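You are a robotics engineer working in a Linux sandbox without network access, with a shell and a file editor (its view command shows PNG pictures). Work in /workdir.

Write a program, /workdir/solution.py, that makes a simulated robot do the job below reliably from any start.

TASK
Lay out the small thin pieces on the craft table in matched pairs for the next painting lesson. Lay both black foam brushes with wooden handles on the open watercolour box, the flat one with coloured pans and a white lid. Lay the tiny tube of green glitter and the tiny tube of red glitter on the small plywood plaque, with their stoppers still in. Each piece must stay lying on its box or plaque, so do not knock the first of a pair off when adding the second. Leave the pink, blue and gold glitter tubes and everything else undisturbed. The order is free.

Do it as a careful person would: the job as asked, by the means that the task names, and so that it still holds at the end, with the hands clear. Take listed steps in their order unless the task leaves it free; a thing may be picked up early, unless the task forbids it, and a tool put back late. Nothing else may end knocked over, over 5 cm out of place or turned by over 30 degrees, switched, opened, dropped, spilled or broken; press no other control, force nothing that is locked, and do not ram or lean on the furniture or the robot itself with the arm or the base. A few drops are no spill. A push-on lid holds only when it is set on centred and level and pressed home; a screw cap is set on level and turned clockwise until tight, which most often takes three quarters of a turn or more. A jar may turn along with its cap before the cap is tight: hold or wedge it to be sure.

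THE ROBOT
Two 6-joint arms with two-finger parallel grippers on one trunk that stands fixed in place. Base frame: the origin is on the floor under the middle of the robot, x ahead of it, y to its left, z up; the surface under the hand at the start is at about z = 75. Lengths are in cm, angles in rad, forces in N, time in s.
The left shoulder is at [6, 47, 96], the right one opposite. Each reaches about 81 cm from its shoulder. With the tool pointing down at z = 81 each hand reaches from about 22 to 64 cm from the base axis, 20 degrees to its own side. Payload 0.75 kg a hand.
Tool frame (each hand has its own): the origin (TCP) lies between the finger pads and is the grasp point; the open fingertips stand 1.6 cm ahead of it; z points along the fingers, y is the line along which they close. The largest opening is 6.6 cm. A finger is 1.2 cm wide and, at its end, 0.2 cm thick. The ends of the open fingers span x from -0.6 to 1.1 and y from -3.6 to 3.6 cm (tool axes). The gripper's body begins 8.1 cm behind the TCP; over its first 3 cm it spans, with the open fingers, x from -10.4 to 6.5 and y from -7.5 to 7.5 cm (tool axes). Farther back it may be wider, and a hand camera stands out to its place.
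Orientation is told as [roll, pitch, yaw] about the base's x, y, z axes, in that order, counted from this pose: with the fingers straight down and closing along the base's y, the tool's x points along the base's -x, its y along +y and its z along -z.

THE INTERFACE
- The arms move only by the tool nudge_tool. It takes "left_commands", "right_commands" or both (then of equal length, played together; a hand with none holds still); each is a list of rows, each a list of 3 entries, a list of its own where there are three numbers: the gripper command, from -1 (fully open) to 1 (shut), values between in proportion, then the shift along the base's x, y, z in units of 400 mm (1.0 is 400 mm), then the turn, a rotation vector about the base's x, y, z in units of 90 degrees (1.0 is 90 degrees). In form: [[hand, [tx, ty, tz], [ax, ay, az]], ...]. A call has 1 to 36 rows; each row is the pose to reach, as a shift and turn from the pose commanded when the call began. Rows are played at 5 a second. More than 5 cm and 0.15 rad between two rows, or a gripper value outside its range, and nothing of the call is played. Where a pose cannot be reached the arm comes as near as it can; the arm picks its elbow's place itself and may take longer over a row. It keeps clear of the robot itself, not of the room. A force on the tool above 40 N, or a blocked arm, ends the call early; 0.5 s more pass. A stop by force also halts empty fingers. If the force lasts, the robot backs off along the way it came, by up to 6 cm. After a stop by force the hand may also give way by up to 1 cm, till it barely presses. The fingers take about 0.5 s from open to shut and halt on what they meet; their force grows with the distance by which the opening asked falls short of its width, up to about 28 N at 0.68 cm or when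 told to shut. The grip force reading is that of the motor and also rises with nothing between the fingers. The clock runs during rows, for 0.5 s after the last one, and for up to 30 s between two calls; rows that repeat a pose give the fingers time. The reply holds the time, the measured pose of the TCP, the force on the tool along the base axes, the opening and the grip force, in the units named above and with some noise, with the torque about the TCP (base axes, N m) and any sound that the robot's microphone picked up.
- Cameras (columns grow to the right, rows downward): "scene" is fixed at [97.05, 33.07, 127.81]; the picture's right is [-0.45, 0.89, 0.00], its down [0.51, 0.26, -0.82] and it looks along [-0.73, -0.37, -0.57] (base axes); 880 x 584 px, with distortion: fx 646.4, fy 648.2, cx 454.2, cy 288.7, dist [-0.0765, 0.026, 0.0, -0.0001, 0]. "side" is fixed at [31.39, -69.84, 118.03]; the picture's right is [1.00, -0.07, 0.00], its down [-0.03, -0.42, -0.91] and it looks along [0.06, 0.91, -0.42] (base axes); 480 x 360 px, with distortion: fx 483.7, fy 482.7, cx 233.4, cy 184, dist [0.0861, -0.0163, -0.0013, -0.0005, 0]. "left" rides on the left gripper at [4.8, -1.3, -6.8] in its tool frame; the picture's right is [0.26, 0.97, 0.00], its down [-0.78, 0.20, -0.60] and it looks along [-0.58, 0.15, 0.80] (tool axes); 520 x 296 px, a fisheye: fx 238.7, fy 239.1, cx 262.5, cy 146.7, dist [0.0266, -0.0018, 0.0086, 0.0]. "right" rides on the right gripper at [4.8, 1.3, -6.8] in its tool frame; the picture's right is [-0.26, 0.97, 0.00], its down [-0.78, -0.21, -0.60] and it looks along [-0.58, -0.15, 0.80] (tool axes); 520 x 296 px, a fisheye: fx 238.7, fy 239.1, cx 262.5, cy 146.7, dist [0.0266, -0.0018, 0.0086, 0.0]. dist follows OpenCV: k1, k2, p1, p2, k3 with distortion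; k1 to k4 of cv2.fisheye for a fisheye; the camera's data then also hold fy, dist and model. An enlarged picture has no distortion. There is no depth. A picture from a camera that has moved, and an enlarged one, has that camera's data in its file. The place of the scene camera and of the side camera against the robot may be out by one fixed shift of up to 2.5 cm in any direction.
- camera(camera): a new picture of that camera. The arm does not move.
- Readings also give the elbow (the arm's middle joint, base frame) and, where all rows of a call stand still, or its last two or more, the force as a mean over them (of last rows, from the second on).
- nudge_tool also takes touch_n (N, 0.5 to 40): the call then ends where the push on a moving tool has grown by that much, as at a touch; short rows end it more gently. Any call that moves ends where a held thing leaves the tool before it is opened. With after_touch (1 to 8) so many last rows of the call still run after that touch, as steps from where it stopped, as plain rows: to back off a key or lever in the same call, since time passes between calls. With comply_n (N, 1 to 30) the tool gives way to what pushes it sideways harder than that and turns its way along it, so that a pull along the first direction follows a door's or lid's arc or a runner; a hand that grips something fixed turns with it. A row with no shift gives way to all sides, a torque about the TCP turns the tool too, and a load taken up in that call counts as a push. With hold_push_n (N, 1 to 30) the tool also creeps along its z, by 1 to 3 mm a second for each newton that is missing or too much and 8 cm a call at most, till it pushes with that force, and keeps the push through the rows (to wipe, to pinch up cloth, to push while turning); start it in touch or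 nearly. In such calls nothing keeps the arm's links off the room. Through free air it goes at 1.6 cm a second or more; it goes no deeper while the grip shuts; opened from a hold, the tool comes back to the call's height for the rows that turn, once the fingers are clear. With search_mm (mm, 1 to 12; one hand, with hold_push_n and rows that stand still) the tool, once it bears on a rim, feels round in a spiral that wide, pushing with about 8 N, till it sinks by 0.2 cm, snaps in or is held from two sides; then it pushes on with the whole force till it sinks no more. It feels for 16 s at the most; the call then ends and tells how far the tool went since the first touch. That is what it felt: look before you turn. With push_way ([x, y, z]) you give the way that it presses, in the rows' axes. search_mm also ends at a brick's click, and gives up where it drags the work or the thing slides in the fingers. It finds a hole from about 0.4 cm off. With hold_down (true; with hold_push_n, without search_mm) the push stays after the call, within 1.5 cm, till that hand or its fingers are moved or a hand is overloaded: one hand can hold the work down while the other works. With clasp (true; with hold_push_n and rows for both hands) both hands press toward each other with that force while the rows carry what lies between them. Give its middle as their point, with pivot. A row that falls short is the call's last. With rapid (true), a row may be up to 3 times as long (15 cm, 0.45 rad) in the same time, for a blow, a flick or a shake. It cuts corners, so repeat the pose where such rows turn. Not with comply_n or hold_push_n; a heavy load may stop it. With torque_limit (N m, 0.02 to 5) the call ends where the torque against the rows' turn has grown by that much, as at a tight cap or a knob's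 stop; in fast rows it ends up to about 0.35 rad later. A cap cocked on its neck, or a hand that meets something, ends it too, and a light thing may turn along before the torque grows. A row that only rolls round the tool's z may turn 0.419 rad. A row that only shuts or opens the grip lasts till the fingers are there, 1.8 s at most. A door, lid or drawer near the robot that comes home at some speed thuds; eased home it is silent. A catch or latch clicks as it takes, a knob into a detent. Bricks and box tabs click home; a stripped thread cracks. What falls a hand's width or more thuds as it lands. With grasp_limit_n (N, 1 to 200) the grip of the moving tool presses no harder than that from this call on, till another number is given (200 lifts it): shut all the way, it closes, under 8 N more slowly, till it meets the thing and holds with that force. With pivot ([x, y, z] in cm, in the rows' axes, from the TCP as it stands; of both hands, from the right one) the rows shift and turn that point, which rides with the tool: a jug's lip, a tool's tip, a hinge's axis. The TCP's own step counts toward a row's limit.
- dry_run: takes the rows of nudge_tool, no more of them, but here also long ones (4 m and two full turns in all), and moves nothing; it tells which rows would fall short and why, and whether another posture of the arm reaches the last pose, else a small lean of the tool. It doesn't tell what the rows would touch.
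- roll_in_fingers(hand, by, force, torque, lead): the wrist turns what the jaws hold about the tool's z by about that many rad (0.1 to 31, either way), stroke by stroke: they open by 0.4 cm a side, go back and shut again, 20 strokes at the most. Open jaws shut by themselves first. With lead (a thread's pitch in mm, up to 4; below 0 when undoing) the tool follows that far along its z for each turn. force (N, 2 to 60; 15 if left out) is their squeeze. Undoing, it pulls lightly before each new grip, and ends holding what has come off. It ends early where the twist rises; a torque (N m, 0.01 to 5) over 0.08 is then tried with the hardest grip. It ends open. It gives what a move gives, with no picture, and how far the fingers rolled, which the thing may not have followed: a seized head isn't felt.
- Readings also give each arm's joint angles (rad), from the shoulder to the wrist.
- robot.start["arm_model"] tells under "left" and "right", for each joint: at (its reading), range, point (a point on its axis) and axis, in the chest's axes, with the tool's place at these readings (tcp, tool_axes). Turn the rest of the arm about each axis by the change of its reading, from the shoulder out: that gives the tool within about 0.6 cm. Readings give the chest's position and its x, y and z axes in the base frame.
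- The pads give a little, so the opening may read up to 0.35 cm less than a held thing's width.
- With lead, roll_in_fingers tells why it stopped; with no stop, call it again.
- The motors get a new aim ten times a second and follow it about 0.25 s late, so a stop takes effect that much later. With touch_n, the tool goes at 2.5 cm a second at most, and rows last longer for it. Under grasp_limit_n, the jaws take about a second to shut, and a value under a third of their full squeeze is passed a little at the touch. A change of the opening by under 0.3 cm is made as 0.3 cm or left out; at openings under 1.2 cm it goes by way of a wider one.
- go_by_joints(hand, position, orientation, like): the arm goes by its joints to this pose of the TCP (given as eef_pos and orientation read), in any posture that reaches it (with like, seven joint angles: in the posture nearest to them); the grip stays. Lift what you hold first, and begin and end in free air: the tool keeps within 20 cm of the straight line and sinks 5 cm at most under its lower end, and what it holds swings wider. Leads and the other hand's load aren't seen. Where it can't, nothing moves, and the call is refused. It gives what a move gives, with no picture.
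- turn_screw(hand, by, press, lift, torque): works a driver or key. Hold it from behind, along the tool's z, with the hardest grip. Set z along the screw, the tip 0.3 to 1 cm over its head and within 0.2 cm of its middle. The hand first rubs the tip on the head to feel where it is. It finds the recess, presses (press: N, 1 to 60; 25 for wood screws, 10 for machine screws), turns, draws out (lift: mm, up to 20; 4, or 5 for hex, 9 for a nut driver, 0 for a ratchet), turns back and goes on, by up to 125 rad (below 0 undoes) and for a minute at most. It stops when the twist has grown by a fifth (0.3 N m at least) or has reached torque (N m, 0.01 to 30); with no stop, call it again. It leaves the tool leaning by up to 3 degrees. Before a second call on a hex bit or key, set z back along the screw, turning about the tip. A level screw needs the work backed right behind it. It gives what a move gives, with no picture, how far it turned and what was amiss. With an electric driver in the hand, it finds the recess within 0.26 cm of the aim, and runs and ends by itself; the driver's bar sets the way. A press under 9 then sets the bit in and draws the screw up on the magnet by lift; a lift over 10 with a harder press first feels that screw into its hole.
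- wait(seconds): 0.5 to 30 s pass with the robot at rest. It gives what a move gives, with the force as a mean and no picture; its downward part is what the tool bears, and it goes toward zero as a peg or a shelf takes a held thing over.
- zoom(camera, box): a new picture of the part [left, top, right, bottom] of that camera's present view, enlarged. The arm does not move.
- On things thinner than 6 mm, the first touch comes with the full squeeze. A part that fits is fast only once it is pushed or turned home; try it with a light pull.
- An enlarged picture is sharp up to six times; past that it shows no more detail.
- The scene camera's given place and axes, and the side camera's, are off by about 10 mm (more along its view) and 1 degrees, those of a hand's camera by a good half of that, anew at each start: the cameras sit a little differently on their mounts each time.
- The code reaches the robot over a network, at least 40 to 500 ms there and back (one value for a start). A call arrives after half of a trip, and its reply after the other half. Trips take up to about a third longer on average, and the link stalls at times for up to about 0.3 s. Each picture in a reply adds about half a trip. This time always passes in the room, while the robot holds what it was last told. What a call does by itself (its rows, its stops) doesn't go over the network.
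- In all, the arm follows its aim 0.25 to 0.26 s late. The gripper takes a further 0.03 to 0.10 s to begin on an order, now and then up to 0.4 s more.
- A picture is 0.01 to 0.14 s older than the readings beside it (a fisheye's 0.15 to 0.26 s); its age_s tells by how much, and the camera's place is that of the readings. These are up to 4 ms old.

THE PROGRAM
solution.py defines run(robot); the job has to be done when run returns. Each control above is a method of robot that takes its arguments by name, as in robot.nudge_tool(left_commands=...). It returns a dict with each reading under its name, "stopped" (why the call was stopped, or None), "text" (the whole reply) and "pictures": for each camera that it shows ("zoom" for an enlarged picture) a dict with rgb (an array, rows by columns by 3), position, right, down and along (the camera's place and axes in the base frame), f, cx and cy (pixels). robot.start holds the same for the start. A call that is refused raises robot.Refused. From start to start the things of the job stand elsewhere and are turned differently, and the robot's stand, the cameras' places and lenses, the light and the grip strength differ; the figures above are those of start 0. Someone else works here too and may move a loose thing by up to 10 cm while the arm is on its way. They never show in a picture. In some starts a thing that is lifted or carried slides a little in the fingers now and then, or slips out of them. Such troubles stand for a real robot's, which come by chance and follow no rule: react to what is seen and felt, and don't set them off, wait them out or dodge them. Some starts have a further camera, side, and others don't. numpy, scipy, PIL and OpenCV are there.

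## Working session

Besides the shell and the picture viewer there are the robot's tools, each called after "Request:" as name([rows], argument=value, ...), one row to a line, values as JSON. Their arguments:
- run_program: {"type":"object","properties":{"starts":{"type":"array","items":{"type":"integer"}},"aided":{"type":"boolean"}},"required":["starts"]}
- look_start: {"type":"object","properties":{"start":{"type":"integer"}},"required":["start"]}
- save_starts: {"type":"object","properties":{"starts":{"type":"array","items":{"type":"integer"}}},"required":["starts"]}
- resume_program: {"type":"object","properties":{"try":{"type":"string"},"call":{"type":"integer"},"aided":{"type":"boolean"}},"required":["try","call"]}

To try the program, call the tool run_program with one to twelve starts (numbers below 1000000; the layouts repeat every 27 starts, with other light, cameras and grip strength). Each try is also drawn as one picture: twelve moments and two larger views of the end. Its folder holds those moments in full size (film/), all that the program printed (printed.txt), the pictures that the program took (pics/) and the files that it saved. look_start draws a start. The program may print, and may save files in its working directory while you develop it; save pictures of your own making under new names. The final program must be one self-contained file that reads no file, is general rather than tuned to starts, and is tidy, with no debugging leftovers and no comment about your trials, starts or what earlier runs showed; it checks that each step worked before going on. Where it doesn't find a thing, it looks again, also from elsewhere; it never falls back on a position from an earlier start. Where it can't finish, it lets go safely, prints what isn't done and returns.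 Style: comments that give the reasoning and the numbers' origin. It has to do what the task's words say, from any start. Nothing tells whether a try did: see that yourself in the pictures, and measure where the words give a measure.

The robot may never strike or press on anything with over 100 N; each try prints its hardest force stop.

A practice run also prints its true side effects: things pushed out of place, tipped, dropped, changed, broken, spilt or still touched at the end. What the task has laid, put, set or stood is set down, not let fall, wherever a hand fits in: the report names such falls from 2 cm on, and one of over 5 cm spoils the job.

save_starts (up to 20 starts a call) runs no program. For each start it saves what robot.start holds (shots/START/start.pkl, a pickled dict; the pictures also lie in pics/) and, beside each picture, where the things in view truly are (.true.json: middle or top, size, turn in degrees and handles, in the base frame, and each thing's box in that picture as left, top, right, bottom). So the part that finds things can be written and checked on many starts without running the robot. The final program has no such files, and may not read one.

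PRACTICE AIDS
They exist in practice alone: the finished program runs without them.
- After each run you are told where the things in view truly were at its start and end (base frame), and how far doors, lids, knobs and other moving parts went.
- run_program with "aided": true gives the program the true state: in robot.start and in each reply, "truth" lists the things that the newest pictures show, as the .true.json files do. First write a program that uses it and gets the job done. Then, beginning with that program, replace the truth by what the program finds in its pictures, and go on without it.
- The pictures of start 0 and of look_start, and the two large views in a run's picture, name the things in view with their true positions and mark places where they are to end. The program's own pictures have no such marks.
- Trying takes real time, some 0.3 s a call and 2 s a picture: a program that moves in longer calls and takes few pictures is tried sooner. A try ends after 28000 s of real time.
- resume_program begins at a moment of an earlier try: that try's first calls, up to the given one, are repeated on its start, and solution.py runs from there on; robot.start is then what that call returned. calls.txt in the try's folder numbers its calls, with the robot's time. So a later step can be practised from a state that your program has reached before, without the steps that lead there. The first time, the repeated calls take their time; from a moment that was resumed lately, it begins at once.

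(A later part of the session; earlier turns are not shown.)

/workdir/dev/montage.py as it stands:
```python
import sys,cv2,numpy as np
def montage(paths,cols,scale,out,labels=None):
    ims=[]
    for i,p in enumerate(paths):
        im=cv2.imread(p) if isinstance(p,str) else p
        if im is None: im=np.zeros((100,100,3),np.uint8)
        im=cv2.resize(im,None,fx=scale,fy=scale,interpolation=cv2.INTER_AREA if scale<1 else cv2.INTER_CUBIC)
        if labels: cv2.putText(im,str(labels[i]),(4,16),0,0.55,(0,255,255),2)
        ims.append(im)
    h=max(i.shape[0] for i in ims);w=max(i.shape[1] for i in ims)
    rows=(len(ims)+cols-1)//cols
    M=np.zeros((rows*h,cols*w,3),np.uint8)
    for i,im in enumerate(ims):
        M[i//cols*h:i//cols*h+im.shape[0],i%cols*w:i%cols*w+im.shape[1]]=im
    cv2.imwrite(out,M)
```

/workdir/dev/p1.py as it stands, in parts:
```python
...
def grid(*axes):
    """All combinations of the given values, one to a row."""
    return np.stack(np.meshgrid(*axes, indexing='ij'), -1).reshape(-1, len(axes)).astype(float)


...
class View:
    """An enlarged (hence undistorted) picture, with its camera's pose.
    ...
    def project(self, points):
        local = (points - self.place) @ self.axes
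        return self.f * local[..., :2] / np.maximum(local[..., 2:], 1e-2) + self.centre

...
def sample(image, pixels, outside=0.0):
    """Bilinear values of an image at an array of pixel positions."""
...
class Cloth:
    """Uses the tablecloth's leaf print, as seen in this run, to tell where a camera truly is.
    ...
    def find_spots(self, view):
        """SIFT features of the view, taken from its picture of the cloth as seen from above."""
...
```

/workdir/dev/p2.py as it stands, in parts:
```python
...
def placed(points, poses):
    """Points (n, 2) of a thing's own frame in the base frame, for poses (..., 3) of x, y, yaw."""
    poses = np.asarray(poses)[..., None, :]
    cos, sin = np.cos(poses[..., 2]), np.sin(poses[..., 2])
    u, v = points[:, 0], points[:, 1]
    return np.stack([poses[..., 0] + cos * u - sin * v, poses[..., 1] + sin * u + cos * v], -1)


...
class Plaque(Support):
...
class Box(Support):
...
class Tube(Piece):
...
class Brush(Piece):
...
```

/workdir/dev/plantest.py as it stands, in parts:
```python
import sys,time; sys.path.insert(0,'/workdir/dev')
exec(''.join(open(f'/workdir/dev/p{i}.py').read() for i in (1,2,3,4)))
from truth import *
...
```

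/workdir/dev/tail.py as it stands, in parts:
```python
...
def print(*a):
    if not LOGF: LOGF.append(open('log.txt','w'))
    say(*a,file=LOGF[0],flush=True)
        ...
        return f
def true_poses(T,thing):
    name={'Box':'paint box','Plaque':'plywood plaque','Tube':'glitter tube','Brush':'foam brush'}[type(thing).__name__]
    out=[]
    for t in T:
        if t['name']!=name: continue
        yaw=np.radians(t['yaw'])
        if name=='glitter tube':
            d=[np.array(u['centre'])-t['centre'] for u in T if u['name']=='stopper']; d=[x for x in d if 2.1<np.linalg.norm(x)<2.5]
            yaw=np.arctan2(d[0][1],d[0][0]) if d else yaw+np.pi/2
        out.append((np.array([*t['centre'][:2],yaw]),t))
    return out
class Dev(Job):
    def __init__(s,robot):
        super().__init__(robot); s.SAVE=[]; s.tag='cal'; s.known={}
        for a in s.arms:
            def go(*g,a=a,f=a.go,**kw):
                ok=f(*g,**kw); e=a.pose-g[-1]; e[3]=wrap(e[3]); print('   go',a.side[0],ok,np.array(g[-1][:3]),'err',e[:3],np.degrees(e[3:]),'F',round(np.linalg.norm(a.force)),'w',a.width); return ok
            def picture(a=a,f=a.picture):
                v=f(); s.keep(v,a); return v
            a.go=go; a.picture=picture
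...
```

Request:
run_program(starts=[109,111,112,113,115,117,119,120,127,129,130,133], aided=true)

```text
start 109: the program did not end by itself; ended at 204 s after 94 calls; force stops 0; side effects: foam brush is still touched; picture: runs/009_start109/film.png
truly, at the start (base frame, cm): foam brush middle [31.0, 7.7, 75.6], turned -99.0 degrees; paint box middle [48.5, 12.3, 75.8], turned -104.0 degrees; foam brush middle [28.1, 22.2, 75.6], turned 136.0 degrees; glitter tube middle [35.6, -5.1, 75.6], turned -170.0 degrees; plywood plaque middle [52.5, -6.3, 75.3], turned -44.0 degrees; glitter tube middle [34.7, -15.2, 75.6], turned 165.0 degrees; stopper middle [34.3, -17.4, 75.7], turned 165.0 degrees; stopper middle [36.3, -7.3, 75.7], turned -170.0 degrees; lemon yellow marker cap middle [63.0, -20.7, 83.8], turned -175.0 degrees; white marker cap middle [63.7, -18.1, 83.9], turned 165.0 degrees; grey marker cap middle [64.3, -23.6, 84.5], turned -116.0 degrees; pale pink marker cap middle [66.1, -16.4, 84.0], turned 7.0 degrees; cotton boll middle [59.8, -26.3, 79.1], turned 180.0 degrees; royal blue marker cap middle [66.5, -21.4, 85.8], turned 3.0 degrees; bunny tail middle [60.4, -27.7, 79.9], turned 180.0 degrees; small cotton boll middle [58.7, -29.1, 78.8], turned 180.0 degrees
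truly, at the end (base frame, cm): foam brush middle [43.9, 13.6, 77.0], turned -105.0 degrees; paint box middle [48.5, 12.3, 75.8], turned -104.0 degrees; foam brush middle [47.5, 12.6, 80.3], turned 75.0 degrees; glitter tube middle [53.0, -7.1, 76.2], turned 106.0 degrees; plywood plaque middle [52.5, -6.3, 75.3], turned -44.0 degrees; glitter tube middle [51.6, -4.3, 76.2], turned 112.0 degrees; sponge middle [52.5, 29.0, 76.6]; stopper middle [53.8, -3.7, 76.3], turned 112.0 degrees; clay-filled pot middle [65.0, 4.2, 77.0], turned 180.0 degrees; stopper middle [50.9, -8.0, 76.3], turned 107.0 degrees; stopper middle [67.2, 20.5, 76.0], turned -57.0 degrees; clay-filled pot middle [62.8, -3.3, 77.0], turned 30.0 degrees; glitter tube middle [69.4, 21.3, 75.8], turned -57.0 degrees; steel dish middle [69.2, 22.0, 75.6], turned 180.0 degrees; sequin sachet middle [67.8, 23.7, 76.0], turned 177.0 degrees; clay-filled pot middle [72.5, 5.7, 77.1], turned -110.0 degrees

start 111: the program ran to its end; ended at 211 s after 108 calls; force stops 0; side effects: none; picture: runs/009_start111/film.png
truly, at the start (base frame, cm): foam brush middle [28.4, 8.1, 75.6], turned 163.0 degrees; paint box middle [45.9, 5.4, 75.8], turned 88.0 degrees; foam brush middle [36.2, 29.4, 75.6], turned 17.0 degrees; glitter tube middle [35.6, -10.1, 75.6], turned -170.0 degrees; plywood plaque middle [54.0, -22.8, 75.3], turned 28.0 degrees; glitter tube middle [34.7, -20.2, 75.6], turned 165.0 degrees; lemon yellow marker cap middle [63.0, -25.7, 83.8], turned -175.0 degrees; grey marker cap middle [64.3, -28.6, 84.5], turned -116.0 degrees; bunny tail middle [60.4, -32.7, 79.9], turned 180.0 degrees; cotton boll middle [59.8, -31.3, 79.1], turned 180.0 degrees; small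 cotton boll middle [58.7, -34.1, 78.8], turned 180.0 degrees; statice sprig middle [59.1, -35.1, 79.3], turned 180.0 degrees; white marker cap middle [63.7, -23.1, 83.9], turned 165.0 degrees; mint marker cap middle [65.6, -30.2, 84.2], turned -126.0 degrees; royal blue marker cap middle [66.5, -26.4, 85.8], turned 3.0 degrees; straw flower middle [62.0, -34.6, 79.9], turned 180.0 degrees
truly, at the end (base frame, cm): foam brush middle [48.0, 5.9, 77.0], turned 87.0 degrees; paint box middle [45.9, 5.4, 75.8], turned 88.0 degrees; foam brush middle [51.6, 6.7, 77.1], turned -92.0 degrees; glitter tube middle [53.5, -23.4, 76.2], turned -126.0 degrees; plywood plaque middle [54.0, -22.8, 75.3], turned 28.0 degrees; glitter tube middle [55.3, -21.7, 76.2], turned 59.0 degrees; white paint jar lid middle [53.0, 37.0, 79.7], turned -90.0 degrees; white paint jar middle [53.0, 37.0, 77.5], turned -90.0 degrees; pink paint jar lid middle [53.0, 45.0, 79.7], turned -90.0 degrees; sponge middle [52.5, 24.0, 76.6]; pink paint jar middle [53.0, 45.0, 77.5], turned -90.0 degrees; small cotton boll middle [58.7, -34.1, 78.8], turned 180.0 degrees; statice sprig middle [59.1, -35.1, 79.3], turned 180.0 degrees; stopper middle [55.5, -24.5, 76.3], turned -126.0 degrees; bunny tail middle [60.4, -32.7, 79.9], turned 180.0 degrees; cotton boll middle [59.8, -31.3, 79.1], turned 180.0 degrees

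start 112: the program ran to its end; ended at 232 s after 107 calls; force stops 0; side effects: none; picture: runs/009_start112/film.png
truly, at the start (base frame, cm): foam brush middle [41.3, 6.1, 75.6], turned -89.0 degrees; paint box middle [53.7, 0.4, 75.8], turned 176.0 degrees; foam brush middle [31.5, 13.6, 75.6], turned -117.0 degrees; glitter tube middle [40.6, -15.1, 75.6], turned -170.0 degrees; plywood plaque middle [55.2, -13.9, 75.3], turned -138.0 degrees; glitter tube middle [39.7, -25.2, 75.6], turned 165.0 degrees; stopper middle [41.2, -17.3, 75.7], turned -170.0 degrees; stopper middle [39.3, -27.4, 75.7], turned 165.0 degrees; white marker cap middle [68.7, -28.1, 83.9], turned 165.0 degrees; lemon yellow marker cap middle [68.0, -30.7, 83.8], turned -175.0 degrees; sponge middle [57.5, 19.0, 76.6]; pale pink marker cap middle [71.1, -26.4, 84.0], turned 7.0 degrees; grey marker cap middle [69.3, -33.6, 84.5], turned -116.0 degrees; cotton boll middle [64.8, -36.3, 79.1], turned 180.0 degrees; clay-filled pot middle [67.8, -13.3, 77.0], turned 30.0 degrees; small cotton boll middle [63.7, -39.1, 78.8], turned 180.0 degrees
truly, at the end (base frame, cm): foam brush middle [52.3, 1.9, 77.1], turned -3.0 degrees; paint box middle [53.7, 0.4, 75.8], turned 176.0 degrees; foam brush middle [52.6, 5.3, 77.0], turned 176.0 degrees; glitter tube middle [55.6, -15.3, 76.2], turned -96.0 degrees; plywood plaque middle [55.2, -13.9, 75.3], turned -138.0 degrees; glitter tube middle [55.9, -12.2, 76.2], turned -101.0 degrees; white paint jar lid middle [58.0, 32.0, 79.7], turned -90.0 degrees; pink paint jar lid middle [58.0, 40.0, 79.7], turned -90.0 degrees; white paint jar middle [58.0, 32.0, 77.5], turned -90.0 degrees; pink paint jar middle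 [58.0, 40.0, 77.5], turned -90.0 degrees; sponge middle [57.5, 19.0, 76.6]; small cotton boll middle [63.7, -39.1, 78.8], turned 180.0 degrees; statice sprig middle [64.1, -40.1, 79.3], turned 180.0 degrees; stopper middle [57.8, -15.5, 76.3], turned -96.0 degrees; cotton boll middle [64.8, -36.3, 79.1], turned 180.0 degrees; bunny tail middle [65.4, -37.7, 79.9], turned 180.0 degrees

start 113: the program ran to its end; ended at 191 s after 105 calls; force stops 0; side effects: none; picture: runs/009_start113/film.png
truly, at the start (base frame, cm): foam brush middle [26.2, 2.4, 75.6], turned -92.0 degrees; paint box middle [49.3, 7.8, 75.8], turned 80.0 degrees; foam brush middle [28.8, 13.3, 75.6], turned 171.0 degrees; glitter tube middle [35.6, -10.1, 75.6], turned -170.0 degrees; plywood plaque middle [51.9, -10.8, 75.3], turned -18.0 degrees; glitter tube middle [34.7, -20.2, 75.6], turned 165.0 degrees; stopper middle [36.3, -12.3, 75.7], turned -170.0 degrees; stopper middle [34.3, -22.4, 75.7], turned 165.0 degrees; white marker cap middle [63.7, -23.1, 83.9], turned 165.0 degrees; lemon yellow marker cap middle [63.0, -25.7, 83.8], turned -175.0 degrees; pale pink marker cap middle [66.1, -21.4, 84.0], turned 7.0 degrees; clay-filled pot middle [62.8, -8.3, 77.0], turned 30.0 degrees; cotton boll middle [59.8, -31.3, 79.1], turned 180.0 degrees; grey marker cap middle [64.3, -28.6, 84.5], turned -116.0 degrees; bunny tail middle [60.4, -32.7, 79.9], turned 180.0 degrees; royal blue marker cap middle [66.5, -26.4, 85.8], turned 3.0 degrees
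truly, at the end (base frame, cm): foam brush middle [54.6, 7.7, 77.1], turned -98.0 degrees; paint box middle [49.3, 7.8, 75.8], turned 80.0 degrees; foam brush middle [51.0, 8.1, 77.0], turned 81.0 degrees; glitter tube middle [52.3, -11.2, 76.2], turned -70.0 degrees; plywood plaque middle [51.8, -10.8, 75.3], turned -18.0 degrees; glitter tube middle [51.3, -8.4, 76.2], turned 105.0 degrees; white paint jar lid middle [53.0, 37.0, 79.7], turned -90.0 degrees; white paint jar middle [53.0, 37.0, 77.5], turned -90.0 degrees; pink paint jar lid middle [53.0, 45.0, 79.7], turned -90.0 degrees; sponge middle [52.5, 24.0, 76.6]; pink paint jar middle [53.0, 45.0, 77.5], turned -90.0 degrees; small cotton boll middle [58.7, -34.1, 78.8], turned 180.0 degrees; statice sprig middle [59.1, -35.1, 79.3], turned 180.0 degrees; bunny tail middle [60.4, -32.7, 79.9], turned 180.0 degrees; cotton boll middle [59.8, -31.3, 79.1], turned 180.0 degrees; seed head middle [60.6, -35.4, 79.4], turned 180.0 degrees

start 115: the program did not end by itself; ended at 64 s after 32 calls; force stops 0; side effects: glitter red is still touched; picture: runs/009_start115/film.png
truly, at the start (base frame, cm): foam brush middle [27.1, 5.2, 75.6], turned 45.0 degrees; paint box middle [47.9, 0.8, 75.8], turned 5.0 degrees; foam brush middle [37.2, 19.1, 75.6], turned -110.0 degrees; glitter tube middle [35.6, -10.1, 75.6], turned -170.0 degrees; plywood plaque middle [48.5, -18.2, 75.3], turned 124.0 degrees; glitter tube middle [34.7, -20.2, 75.6], turned 165.0 degrees; sponge middle [52.5, 24.0, 76.6]; stopper middle [36.3, -12.3, 75.7], turned -170.0 degrees; stopper middle [34.3, -22.4, 75.7], turned 165.0 degrees; white paint jar lid middle [53.0, 37.0, 79.7], turned -90.0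 degrees; white paint jar middle [53.0, 37.0, 77.5], turned -90.0 degrees; clay-filled pot middle [65.0, -0.8, 77.0], turned 180.0 degrees; pink paint jar lid middle [53.0, 45.0, 79.7], turned -90.0 degrees; sequin sachet middle [67.8, 18.7, 76.0], turned 177.0 degrees; glue jar lid middle [61.5, 39.0, 79.7], turned -90.0 degrees; glitter tube middle [69.4, 16.3, 75.8], turned -57.0 degrees
truly, at the end (base frame, cm): foam brush middle [27.1, 5.2, 75.6], turned 45.0 degrees; paint box middle [47.9, 0.8, 75.8], turned 5.0 degrees; foam brush middle [37.2, 19.1, 75.6], turned -110.0 degrees; glitter tube middle [35.6, -10.1, 75.6], turned -170.0 degrees; plywood plaque middle [48.5, -18.2, 75.3], turned 124.0 degrees; glitter tube middle [48.9, -19.8, 76.3], turned -93.0 degrees; stopper middle [51.2, -20.2, 76.3], turned -93.0 degrees; stopper middle [36.3, -12.3, 75.7], turned -170.0 degrees; cotton boll middle [59.8, -31.3, 79.1], turned 180.0 degrees; white marker cap middle [63.7, -23.1, 83.9], turned 165.0 degrees; lemon yellow marker cap middle [63.0, -25.7, 83.8], turned -175.0 degrees; small cotton boll middle [58.7, -34.1, 78.8], turned 180.0 degrees; paper blossom middle [62.5, -30.9, 79.3], turned 180.0 degrees; bunny tail middle [60.4, -32.7, 79.9], turned 180.0 degrees; pale pink marker middle [65.6, -24.1, 80.2], turned 7.0 degrees; white marker middle [65.0, -25.7, 80.1], turned 165.0 degrees

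start 117: the program ran to its end; ended at 198 s after 104 calls; force stops 0; side effects: none; picture: runs/009_start117/film.png
truly, at the start (base frame, cm): foam brush middle [24.7, -2.7, 75.6], turned -67.0 degrees; paint box middle [48.7, 3.2, 75.8], turned -80.0 degrees; foam brush middle [37.5, 4.5, 75.6], turned -87.0 degrees; glitter tube middle [35.6, -15.1, 75.6], turned -170.0 degrees; plywood plaque middle [52.9, -30.1, 75.3], turned -97.0 degrees; glitter tube middle [34.7, -25.2, 75.6], turned 165.0 degrees; lemon yellow marker cap middle [63.0, -30.7, 83.8], turned -175.0 degrees; grey marker cap middle [64.3, -33.6, 84.5], turned -116.0 degrees; white marker cap middle [63.7, -28.1, 83.9], turned 165.0 degrees; bunny tail middle [60.4, -37.7, 79.9], turned 180.0 degrees; cotton boll middle [59.8, -36.3, 79.1], turned 180.0 degrees; small cotton boll middle [58.7, -39.1, 78.8], turned 180.0 degrees; stopper middle [34.3, -27.4, 75.7], turned 165.0 degrees; statice sprig middle [59.1, -40.1, 79.3], turned 180.0 degrees; royal blue marker cap middle [66.5, -31.4, 85.8], turned 3.0 degrees; mint marker cap middle [65.6, -35.2, 84.2], turned -126.0 degrees
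truly, at the end (base frame, cm): foam brush middle [44.0, 2.3, 77.0], turned -82.0 degrees; paint box middle [48.7, 3.2, 75.8], turned -80.0 degrees; foam brush middle [47.2, 3.0, 77.1], turned -80.0 degrees; glitter tube middle [52.6, -31.1, 76.2], turned -118.0 degrees; plywood plaque middle [53.0, -30.0, 75.3], turned -97.0 degrees; glitter tube middle [54.4, -28.5, 76.2], turned 69.0 degrees; white paint jar lid middle [53.0, 32.0, 79.7], turned -90.0 degrees; pink paint jar lid middle [53.0, 40.0, 79.7], turned -90.0 degrees; white paint jar middle [53.0, 32.0, 77.5], turned -90.0 degrees; pink paint jar middle [53.0, 40.0, 77.5], turned -90.0 degrees; stopper middle [54.7, -32.0, 76.3], turned -118.0 degrees; sponge middle [52.5, 19.0, 76.6]; stopper middle [56.5, -29.3, 76.2], turned 69.0 degrees; small cotton boll middle [58.7, -39.1, 78.8], turned 180.0 degrees; statice sprig middle [59.1, -40.1, 79.3], turned 180.0 degrees; cotton boll middle [59.8, -36.3, 79.1], turned 180.0 degrees

start 119: the program ran to its end; ended at 271 s after 117 calls; force stops 0; side effects: none; picture: runs/009_start119/film.png
truly, at the start (base frame, cm): foam brush middle [34.1, 4.1, 75.6], turned 171.0 degrees; paint box middle [55.4, 2.2, 75.8], turned -24.0 degrees; foam brush middle [33.3, 13.9, 75.6], turned 160.0 degrees; glitter tube middle [40.6, -15.1, 75.6], turned -170.0 degrees; plywood plaque middle [60.2, -24.7, 75.3], turned -102.0 degrees; glitter tube middle [39.7, -25.1, 75.6], turned 165.0 degrees; stopper middle [39.3, -27.4, 75.7], turned 165.0 degrees; stopper middle [41.3, -17.3, 75.7], turned -170.0 degrees; lemon yellow marker cap middle [68.0, -30.7, 83.8], turned -175.0 degrees; white marker cap middle [68.7, -28.1, 83.9], turned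 165.0 degrees; cotton boll middle [64.8, -36.2, 79.1], turned -180.0 degrees; small cotton boll middle [63.7, -39.1, 78.8], turned 180.0 degrees; grey marker cap middle [69.3, -33.6, 84.5], turned -116.0 degrees; bunny tail middle [65.4, -37.7, 79.9], turned -180.0 degrees; statice sprig middle [64.1, -40.1, 79.3], turned 180.0 degrees; pale pink marker cap middle [71.1, -26.4, 84.0], turned 7.0 degrees
truly, at the end (base frame, cm): foam brush middle [53.5, 1.4, 77.1], turned 157.0 degrees; paint box middle [55.4, 2.2, 75.8], turned -24.0 degrees; foam brush middle [51.9, -1.4, 77.0], turned 158.0 degrees; glitter tube middle [61.2, -22.3, 76.2], turned 83.0 degrees; plywood plaque middle [60.2, -24.7, 75.3], turned -102.0 degrees; glitter tube middle [60.4, -25.2, 76.2], turned 84.0 degrees; white paint jar lid middle [58.0, 32.0, 79.7], turned -90.0 degrees; pink paint jar lid middle [58.0, 40.0, 79.7], turned -90.0 degrees; white paint jar middle [58.0, 32.0, 77.5], turned -90.0 degrees; pink paint jar middle [58.0, 40.0, 77.5], turned -90.0 degrees; sponge middle [57.5, 19.0, 76.6]; small cotton boll middle [63.7, -39.1, 78.8], turned 180.0 degrees; statice sprig middle [64.1, -40.1, 79.3], turned 180.0 degrees; stopper middle [62.6, -25.7, 76.3], turned 84.0 degrees; cotton boll middle [64.8, -36.2, 79.1], turned -180.0 degrees; bunny tail middle [65.4, -37.7, 79.9], turned -180.0 degrees

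start 120: the program ran to its end; ended at 236 s after 115 calls; force stops 0; side effects: none; picture: runs/009_start120/film.png
truly, at the start (base frame, cm): foam brush middle [29.4, 11.6, 75.6], turned -73.0 degrees; paint box middle [54.2, -1.3, 75.8], turned 8.0 degrees; foam brush middle [45.4, 18.8, 75.6], turned -166.0 degrees; glitter tube middle [40.6, -15.1, 75.6], turned -170.0 degrees; plywood plaque middle [54.6, -25.3, 75.3], turned -82.0 degrees; glitter tube middle [39.7, -25.2, 75.6], turned 165.0 degrees; stopper middle [39.3, -27.4, 75.7], turned 165.0 degrees; sponge middle [57.5, 19.0, 76.6]; stopper middle [41.2, -17.3, 75.7], turned -170.0 degrees; white paint jar lid middle [58.0, 32.0, 79.7], turned -90.0 degrees; lemon yellow marker cap middle [68.0, -30.7, 83.8], turned -175.0 degrees; white marker cap middle [68.7, -28.1, 83.9], turned 165.0 degrees; white paint jar middle [58.0, 32.0, 77.5], turned -90.0 degrees; grey marker cap middle [69.3, -33.6, 84.5], turned -116.0 degrees; cotton boll middle [64.8, -36.3, 79.1], turned 180.0 degrees; bunny tail middle [65.4, -37.7, 79.9], turned 180.0 degrees
truly, at the end (base frame, cm): foam brush middle [53.8, -6.5, 77.0], turned -172.0 degrees; paint box middle [54.2, -1.4, 75.8], turned 8.0 degrees; foam brush middle [53.3, -3.5, 77.0], turned -174.0 degrees; glitter tube middle [53.9, -26.3, 76.2], turned -117.0 degrees; plywood plaque middle [54.6, -25.3, 75.3], turned -82.0 degrees; glitter tube middle [55.5, -23.0, 76.2], turned 69.0 degrees; white paint jar lid middle [58.0, 32.0, 79.7], turned -90.0 degrees; stopper middle [56.0, -27.2, 76.3], turned -117.0 degrees; pink paint jar lid middle [58.0, 40.0, 79.7], turned -90.0 degrees; white paint jar middle [58.0, 32.0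, 77.5], turned -90.0 degrees; pink paint jar middle [58.0, 40.0, 77.5], turned -90.0 degrees; stopper middle [57.6, -23.8, 76.2], turned 69.0 degrees; sponge middle [57.5, 19.0, 76.6]; small cotton boll middle [63.7, -39.1, 78.8], turned 180.0 degrees; statice sprig middle [64.1, -40.1, 79.3], turned 180.0 degrees; cotton boll middle [64.8, -36.3, 79.1], turned 180.0 degrees

start 127: the program ran to its end; ended at 209 s after 105 calls; force stops 0; side effects: none; picture: runs/009_start127/film.png
truly, at the start (base frame, cm): foam brush middle [32.1, -0.5, 75.6], turned -125.0 degrees; paint box middle [51.8, 3.0, 75.8], turned 7.0 degrees; foam brush middle [41.8, 18.9, 75.6], turned 90.0 degrees; glitter tube middle [35.6, -15.1, 75.6], turned -170.0 degrees; plywood plaque middle [51.4, -29.7, 75.3], turned -176.0 degrees; glitter tube middle [34.7, -25.2, 75.6], turned 165.0 degrees; stopper middle [34.3, -27.4, 75.7], turned 165.0 degrees; stopper middle [36.2, -17.3, 75.7], turned -170.0 degrees; sponge middle [52.5, 19.0, 76.6]; lemon yellow marker cap middle [63.0, -30.7, 83.8], turned -175.0 degrees; white marker cap middle [63.7, -28.1, 83.9], turned 165.0 degrees; grey marker cap middle [64.3, -33.6, 84.5], turned -116.0 degrees; cotton boll middle [59.8, -36.3, 79.1], turned 180.0 degrees; pale pink marker cap middle [66.1, -26.4, 84.0], turned 7.0 degrees; royal blue marker cap middle [66.5, -31.4, 85.8], turned 3.0 degrees; bunny tail middle [60.4, -37.7, 79.9], turned 180.0 degrees
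truly, at the end (base frame, cm): foam brush middle [51.4, -2.0, 77.0], turned -174.0 degrees; paint box middle [51.8, 3.0, 75.8], turned 7.0 degrees; foam brush middle [51.2, 0.8, 77.0], turned 7.0 degrees; glitter tube middle [52.9, -28.4, 76.2], turned -136.0 degrees; plywood plaque middle [51.4, -29.7, 75.3], turned -176.0 degrees; glitter tube middle [50.6, -30.7, 76.2], turned -136.0 degrees; white paint jar lid middle [53.0, 32.0, 79.7], turned -90.0 degrees; pink paint jar lid middle [53.0, 40.0, 79.7], turned -90.0 degrees; white paint jar middle [53.0, 32.0, 77.5], turned -90.0 degrees; stopper middle [52.3, -32.2, 76.3], turned -136.0 degrees; pink paint jar middle [53.0, 40.0, 77.5], turned -90.0 degrees; sponge middle [52.5, 19.0, 76.6]; stopper middle [54.6, -29.9, 76.3], turned -136.0 degrees; small cotton boll middle [58.7, -39.1, 78.8], turned 180.0 degrees; statice sprig middle [59.1, -40.1, 79.3], turned 180.0 degrees; glue jar lid middle [61.5, 34.0, 79.7], turned -90.0 degrees

start 129: the program ran to its end; ended at 198 s after 105 calls; force stops 0; side effects: none; picture: runs/009_start129/film.png
truly, at the start (base frame, cm): foam brush middle [24.1, -0.1, 75.6], turned -97.0 degrees; paint box middle [47.0, -7.8, 75.8], turned 174.0 degrees; foam brush middle [31.2, 21.0, 75.6], turned 113.0 degrees; glitter tube middle [35.6, -20.1, 75.6], turned -170.0 degrees; plywood plaque middle [47.2, -30.4, 75.3], turned -86.0 degrees; glitter tube middle [34.7, -30.1, 75.6], turned 165.0 degrees; stopper middle [34.3, -32.4, 75.7], turned 165.0 degrees; statice sprig middle [59.1, -45.1, 79.3], turned 180.0 degrees; small cotton boll middle [58.7, -44.1, 78.8], turned 180.0 degrees; bunny tail middle [60.4, -42.7, 79.9], turned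 -180.0 degrees; cotton boll middle [59.8, -41.2, 79.1], turned -180.0 degrees; lemon yellow marker cap middle [63.0, -35.7, 83.8], turned -175.0 degrees; grey marker cap middle [64.3, -38.6, 84.5], turned -116.0 degrees; seed head middle [60.6, -45.4, 79.4], turned 180.0 degrees; straw flower middle [62.0, -44.6, 79.9], turned -180.0 degrees; white marker cap middle [63.7, -33.1, 83.9], turned 165.0 degrees
truly, at the end (base frame, cm): foam brush middle [47.3, -5.6, 77.0], turned 177.0 degrees; paint box middle [47.0, -7.8, 75.8], turned 174.0 degrees; foam brush middle [47.6, -2.5, 77.0], turned -3.0 degrees; glitter tube middle [48.0, -27.4, 76.2], turned -122.0 degrees; plywood plaque middle [47.3, -30.4, 75.3], turned -86.0 degrees; glitter tube middle [47.3, -31.1, 76.2], turned -122.0 degrees; stopper middle [49.4, -32.1, 76.3], turned -122.0 degrees; stopper middle [50.1, -28.4, 76.3], turned -122.0 degrees; pink paint jar lid middle [53.0, 35.0, 79.7], turned -90.0 degrees; white paint jar lid middle [53.0, 27.0, 79.7], turned -90.0 degrees; pink paint jar middle [53.0, 35.0, 77.5], turned -90.0 degrees; white paint jar middle [53.0, 27.0, 77.5], turned -90.0 degrees; water jar middle [53.5, 46.0, 79.0], turned -90.0 degrees; lemon yellow marker cap middle [63.0, -35.7, 83.8], turned -175.0 degrees; small cotton boll middle [58.7, -44.1, 78.8], turned 180.0 degrees; cotton boll middle [59.8, -41.2, 79.1], turned -180.0 degrees

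start 130: the program did not end by itself; ended at 120 s after 50 calls; force stops 0; side effects: glitter green is still touched; picture: runs/009_start130/film.png
truly, at the start (base frame, cm): foam brush middle [24.1, -7.3, 75.6], turned -97.0 degrees; paint box middle [50.9, 6.5, 75.8], turned -103.0 degrees; foam brush middle [38.0, 20.2, 75.6], turned 90.0 degrees; glitter tube middle [35.6, -10.1, 75.6], turned -170.0 degrees; plywood plaque middle [48.0, -22.5, 75.3], turned 68.0 degrees; glitter tube middle [34.7, -20.2, 75.6], turned 165.0 degrees; stopper middle [34.3, -22.4, 75.7], turned 165.0 degrees; stopper middle [36.3, -12.3, 75.7], turned -170.0 degrees; sponge middle [52.5, 24.0, 76.6]; lemon yellow marker cap middle [63.0, -25.7, 83.8], turned -175.0 degrees; white marker cap middle [63.7, -23.1, 83.9], turned 165.0 degrees; cotton boll middle [59.8, -31.3, 79.1], turned 180.0 degrees; clay-filled pot middle [65.0, -0.8, 77.0], turned 180.0 degrees; grey marker cap middle [64.3, -28.6, 84.5], turned -116.0 degrees; small cotton boll middle [58.7, -34.1, 78.8], turned 180.0 degrees; bunny tail middle [60.4, -32.7, 79.9], turned 180.0 degrees
truly, at the end (base frame, cm): foam brush middle [24.1, -7.3, 75.6], turned -97.0 degrees; paint box middle [50.9, 6.5, 75.8], turned -103.0 degrees; foam brush middle [38.0, 20.2, 75.6], turned 90.0 degrees; glitter tube middle [48.8, -21.2, 80.1], turned 67.0 degrees; plywood plaque middle [48.0, -22.5, 75.3], turned 68.0 degrees; glitter tube middle [47.1, -24.6, 76.2], turned -117.0 degrees; stopper middle [46.7, -20.4, 80.1], turned 67.0 degrees; stopper middle [49.2, -25.5, 76.3], turned -117.0 degrees; cotton boll middle [59.8, -31.3, 79.1], turned 180.0 degrees; lemon yellow marker cap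 middle [63.0, -25.7, 83.8], turned -175.0 degrees; white marker cap middle [63.7, -23.1, 83.9], turned 165.0 degrees; small cotton boll middle [58.7, -34.1, 78.8], turned 180.0 degrees; bunny tail middle [60.4, -32.7, 79.9], turned 180.0 degrees; paper blossom middle [62.5, -30.9, 79.3], turned 180.0 degrees; statice sprig middle [59.1, -35.1, 79.3], turned 180.0 degrees; pale pink marker middle [65.6, -24.1, 80.2], turned 7.0 degrees

start 133: the program ran to its end; ended at 194 s after 106 calls; force stops 0; side effects: none; picture: runs/009_start133/film.png
truly, at the start (base frame, cm): foam brush middle [36.1, 2.8, 75.6], turned 21.0 degrees; paint box middle [57.3, 6.5, 75.8], turned 101.0 degrees; foam brush middle [31.7, 25.7, 75.6], turned 23.0 degrees; glitter tube middle [40.6, -10.1, 75.6], turned -170.0 degrees; plywood plaque middle [54.9, -23.2, 75.3], turned -168.0 degrees; glitter tube middle [39.7, -20.2, 75.6], turned 165.0 degrees; stopper middle [39.3, -22.4, 75.7], turned 165.0 degrees; stopper middle [41.3, -12.3, 75.7], turned -170.0 degrees; sponge middle [57.5, 24.0, 76.6]; white paint jar lid middle [58.0, 37.0, 79.7], turned -90.0 degrees; lemon yellow marker cap middle [68.0, -25.7, 83.8], turned -175.0 degrees; white marker cap middle [68.7, -23.1, 83.9], turned 165.0 degrees; cotton boll middle [64.8, -31.3, 79.1], turned 180.0 degrees; white paint jar middle [58.0, 37.0, 77.5], turned -90.0 degrees; small cotton boll middle [63.7, -34.1, 78.8], turned 180.0 degrees; grey marker cap middle [69.3, -28.6, 84.5], turned -116.0 degrees
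truly, at the end (base frame, cm): foam brush middle [59.4, 8.6, 77.0], turned -78.0 degrees; paint box middle [57.3, 6.5, 75.8], turned 101.0 degrees; foam brush middle [61.7, 8.1, 77.0], turned 102.0 degrees; glitter tube middle [54.8, -23.0, 76.2], turned -121.0 degrees; plywood plaque middle [54.9, -23.2, 75.3], turned -168.0 degrees; glitter tube middle [57.4, -21.6, 76.2], turned 63.0 degrees; white paint jar lid middle [58.0, 37.0, 79.7], turned -90.0 degrees; stopper middle [52.9, -21.8, 76.3], turned -121.0 degrees; white paint jar middle [58.0, 37.0, 77.5], turned -90.0 degrees; pink paint jar lid middle [58.0, 45.0, 79.7], turned -90.0 degrees; sponge middle [57.5, 24.0, 76.6]; pink paint jar middle [58.0, 45.0, 77.5], turned -90.0 degrees; stopper middle [59.3, -22.8, 76.3], turned 63.0 degrees; small cotton boll middle [63.7, -34.1, 78.8], turned 180.0 degrees; statice sprig middle [64.1, -35.1, 79.3], turned 180.0 degrees; cotton boll middle [64.8, -31.3, 79.1], turned 180.0 degrees
```

```bash
cd /workdir; for s in 109 115 130; do echo == $s; cat runs/009_start$s/printed.txt | tail -15; tail -3 runs/009_start$s/log.txt | cut -c1-200; tail -2 runs/009_start$s/calls.txt; ls runs/009_start$s; done
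```

```text
== 109
   look 91 [457, 429] 0.01 [-0.13 -0.44 -0.12] [-0.48 -1.77 -4.08] piece in hand [-0.41  0.07 -0.49] z 75.6 dyaw 0 tilt 1
grasp [3.14 0.   0.14 0.4  0.53] 0.81
   go l True [47.32 13.18 79.3 ] err [0.21 0.01 0.26] [ 0.03  0.41 -0.29] F 17 w 0.81
93 203.3 s nudge_tool
94 203.6 s zoom
calls.txt
film
film.png
log.txt
pics
printed.txt
solution.py
== 115
   go r True [ 48.6  -20.23  77.03] err [ 0.12 -0.11 -0.13] [ 0.1  -0.03  0.18] F 15 w 1.09
   look 30 [559, 462] 0.01 [-0.58 -0.27 -0.07] [ 3.7   0.23 -1.8 ] piece in hand [ 0.11 -0.5  -0.11] z 77.0 dyaw 1 tilt 92
   go r True [ 48.6  -20.23  76.03] err [0.16 0.01 0.2 ] [ 0.02 -0.18  0.36] F 17 w 1.09
31 63.9 s nudge_tool
32 64.1 s zoom
calls.txt
film
film.png
log.txt
pics
printed.txt
solution.py
== 130
   look 46 [571, 540] 0.01 [-0.43  0.08 -0.41] [-1.06 -0.44  0.69] piece in hand [-0.18 -0.02 -0.39] z 75.6 dyaw -0 tilt 89
grasp [ 0.    0.01  0.42 -0.19  0.26] 1.09
   go r True [ 48.6  -21.87  79.3 ] err [-0.05  0.19  0.05] [ 0.05 -0.3   0.32] F 17 w 1.09
49 118.9 s nudge_tool
50 119.2 s zoom
calls.txt
film
film.png
log.txt
pics
printed.txt
solution.py
```

```bash
cd /workdir; dmesg 2>/dev/null | grep -i -E "oom|killed" | tail -5; free -m; cat > dev/data.py <<'EOF'
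import sys,pickle,glob,time; sys.path.insert(0,'/workdir/dev')
exec(''.join(open(f'/workdir/dev/p{i}.py').read() for i in (1,2,3,4)))
np.set_printoptions(precision=2,suppress=True,linewidth=220)
_t=open('/workdir/dev/tail.py').read(); exec(_t[_t.index('def true_poses'):_t.index('class Dev')])
def load(run):
    out=[]
    for d in pickle.load(open(f'/workdir/runs/{run}/views.pkl','rb')):
        v=View.__new__(View); v.__dict__.update(d); v.rgb=cv2.imdecode(d['png'],1); v.hidden=cv2.imdecode(d['hid'],0); v.run=run; del v.png; out.append(v)
    return out
def runs(*pats): return sorted(p.split('/')[-2] for pat in pats for p in glob.glob(f'/workdir/runs/{pat}/views.pkl'))
from montage import montage
EOF
cat > dev/t5.py <<'EOF'
from data import *
import resource
V=load('009_start111'); print(resource.getrusage(0).ru_maxrss/1e3)
c=Cloth()
for v in V[:14]:
    t=time.time(); c.find_spots(v); print(v.side,v.tag,round(v.place[2]-75,1),v.rgb.shape,len(v.rays),round(time.time()-t,2),resource.getrusage(0).ru_maxrss/1e3)
EOF
cd dev; python t5.py; grep -E "MOVED|STOP|SOUND|lay False|grasp None" ../runs/009*/log.txt | grep -v -E "MOVED.*call (3[0-9]|[4-9][0-9]|1[01][0-9])$" | head; grep -B1 -E "grasp None|lay False" ../runs/009*/log.txt | cut -c1-160
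```

```text
               total        used        free      shared  buff/cache   available
Mem:            3984         334        3430          13         442        3650
Swap:              0           0           0
184.136
left cal 24.0 (520, 520, 3) 1937 0.6 404.52
left cal 23.6 (520, 520, 3) 2093 0.57 456.792
left cal 23.7 (520, 520, 3) 1957 0.48 457.888
right cal 23.9 (520, 520, 3) 1893 0.41 457.888
right cal 23.6 (520, 520, 3) 2094 0.48 460.856
right cal 23.8 (520, 520, 3) 2098 0.5 461.856
scene cal 76.4 (580, 880, 3) 2110 0.5 463.164
scene survey 76.4 (580, 880, 3) 2117 0.52 464.212
right fetch 16.2 (520, 520, 3) 1289 0.67 568.296
right fetch 11.7 (520, 520, 3) 778 0.54 568.296
right fetch 9.8 (520, 520, 3) 566 0.44 568.296
right fetch 8.5 (520, 520, 3) 456 0.34 568.296
right lay 12.9 (520, 520, 3) 1040 0.72 626.484
scene lay 76.4 (580, 880, 3) 2143 0.5 626.484
../runs/009_start119/log.txt:grasp None 2.81
../runs/009_start120/log.txt:grasp None 2.77
../runs/009_start119/log.txt-   MOVED second foam brush [33.3  13.9   2.79] [38.9   5.4   3.12] call 89
../runs/009_start119/log.txt:grasp None 2.81
--
../runs/009_start120/log.txt-   MOVED first foam brush [29.4  11.6  -1.27] [34.    5.6  -1.33] call 64
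../runs/009_start120/log.txt:grasp None 2.77
```

```bash
cd /workdir/dev; cat > t6.py <<'EOF'
from data import *
R=runs('008*','009*'); ims=[]; lab=[]
for r in R:
    V=load(r); v=[v for v in V if v.side=='scene'][1]
    P=grid(np.arange(16,72,.2),np.arange(-40,40,.2),[75.6]).reshape(280,400,3)[::-1,::-1]
    ims.append(sample(v.rgb,v.project(P))[...,::-1].copy()); lab.append(r[4:]+' '+str(np.round(v.place)))
montage(ims,3,1.2,'../view/m.png',lab)
EOF
python t6.py
```

```text
(no output)
```

View /workdir/view/m.png

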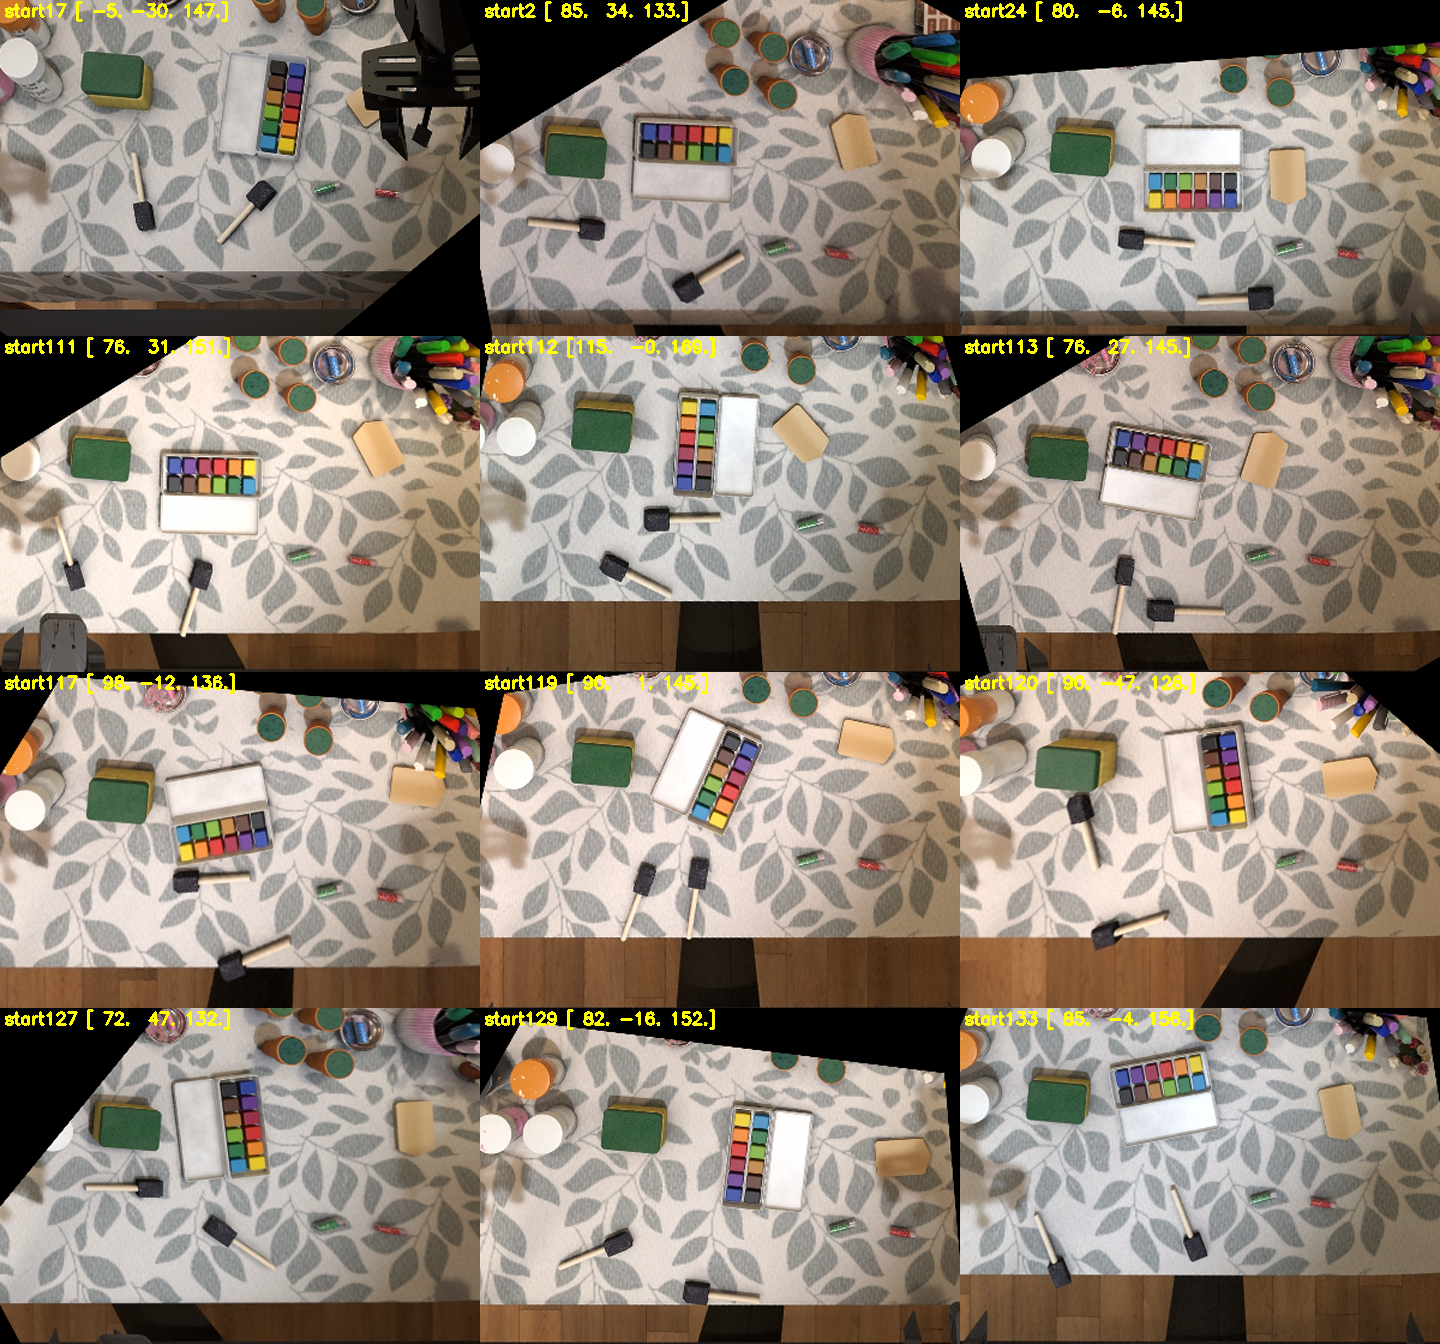

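```bash
cd /workdir/dev; cat > t6.py <<'EOF'
from data import *
def crop(v,pose,z,hu,hv,px):
    us=np.arange(-hu,hu,1/px); vs=np.arange(hv,-hv,-1/px)
    g=grid(vs,us)[:,::-1]; P=np.column_stack([placed(g,pose),np.full(len(g),z)]).reshape(len(vs),len(us),3)
    im=sample(v.rgb,v.project(P))[...,::-1].copy()
    for u in range(-int(hu),int(hu)+1):
        for w in range(-int(hv),int(hv)+1): cv2.circle(im,(int((u+hu)*px),int((hv-w)*px)),3 if u==0 or w==0 else 1,(255,255,0),-1)
    return im
if __name__=='__main__':
  A=[];B=[];C=[];D=[]
  for r in('009_start113','009_start133'):
    V=load(r); v=[v for v in V if v.side=='scene'][1]
    A.append(crop(v,true_poses(v.truth,Box(''))[0][0],76.4,9,7.5,36))
    B.append(crop(v,true_poses(v.truth,Plaque(''))[0][0],75.6,5.4,4,60))
    h=[v for v in V if v.tag=='fetch']
    for k in (0,4):
        c=min(true_poses(h[k].truth,Tube('',None)),key=lambda c:np.linalg.norm(c[0][:2]-h[k].hand[:2])); D.append(crop(h[k],c[0],75.6,3.2,1.5,100))
    for c in true_poses(v.truth,Brush('',None)): C.append(crop(v,c[0],75.6,7.2,2.2,45)); print(c[1])
  rows=[np.hstack(A),np.hstack(B),np.hstack(C[:2]),np.hstack(C[2:]),np.hstack(D[:2])]
  W=max(r.shape[1] for r in rows); cv2.imwrite('../view/m.png',np.vstack([np.pad(r,((0,0),(0,W-r.shape[1]),(0,0))) for r in rows]))
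EOF
python t6.py
```

```text
{'name': 'foam brush', 'centre': [26.2, 2.4, 75.6], 'size': [12.8, 2.8, 1.2], 'yaw': -92.0, 'tilt': 0, 'foot_top_z': [75.0, 76.2]}
{'name': 'foam brush', 'centre': [28.8, 13.3, 75.6], 'size': [12.8, 2.5, 1.2], 'yaw': 171.0, 'tilt': 1, 'foot_top_z': [74.8, 76.3]}
{'name': 'foam brush', 'centre': [36.1, 2.8, 75.6], 'size': [12.8, 2.8, 1.2], 'yaw': 21.0, 'tilt': 0, 'foot_top_z': [75.0, 76.2]}
{'name': 'foam brush', 'centre': [31.7, 25.7, 75.6], 'size': [12.8, 2.5, 1.2], 'yaw': 23.0, 'tilt': 1, 'foot_top_z': [74.8, 76.3]}
```

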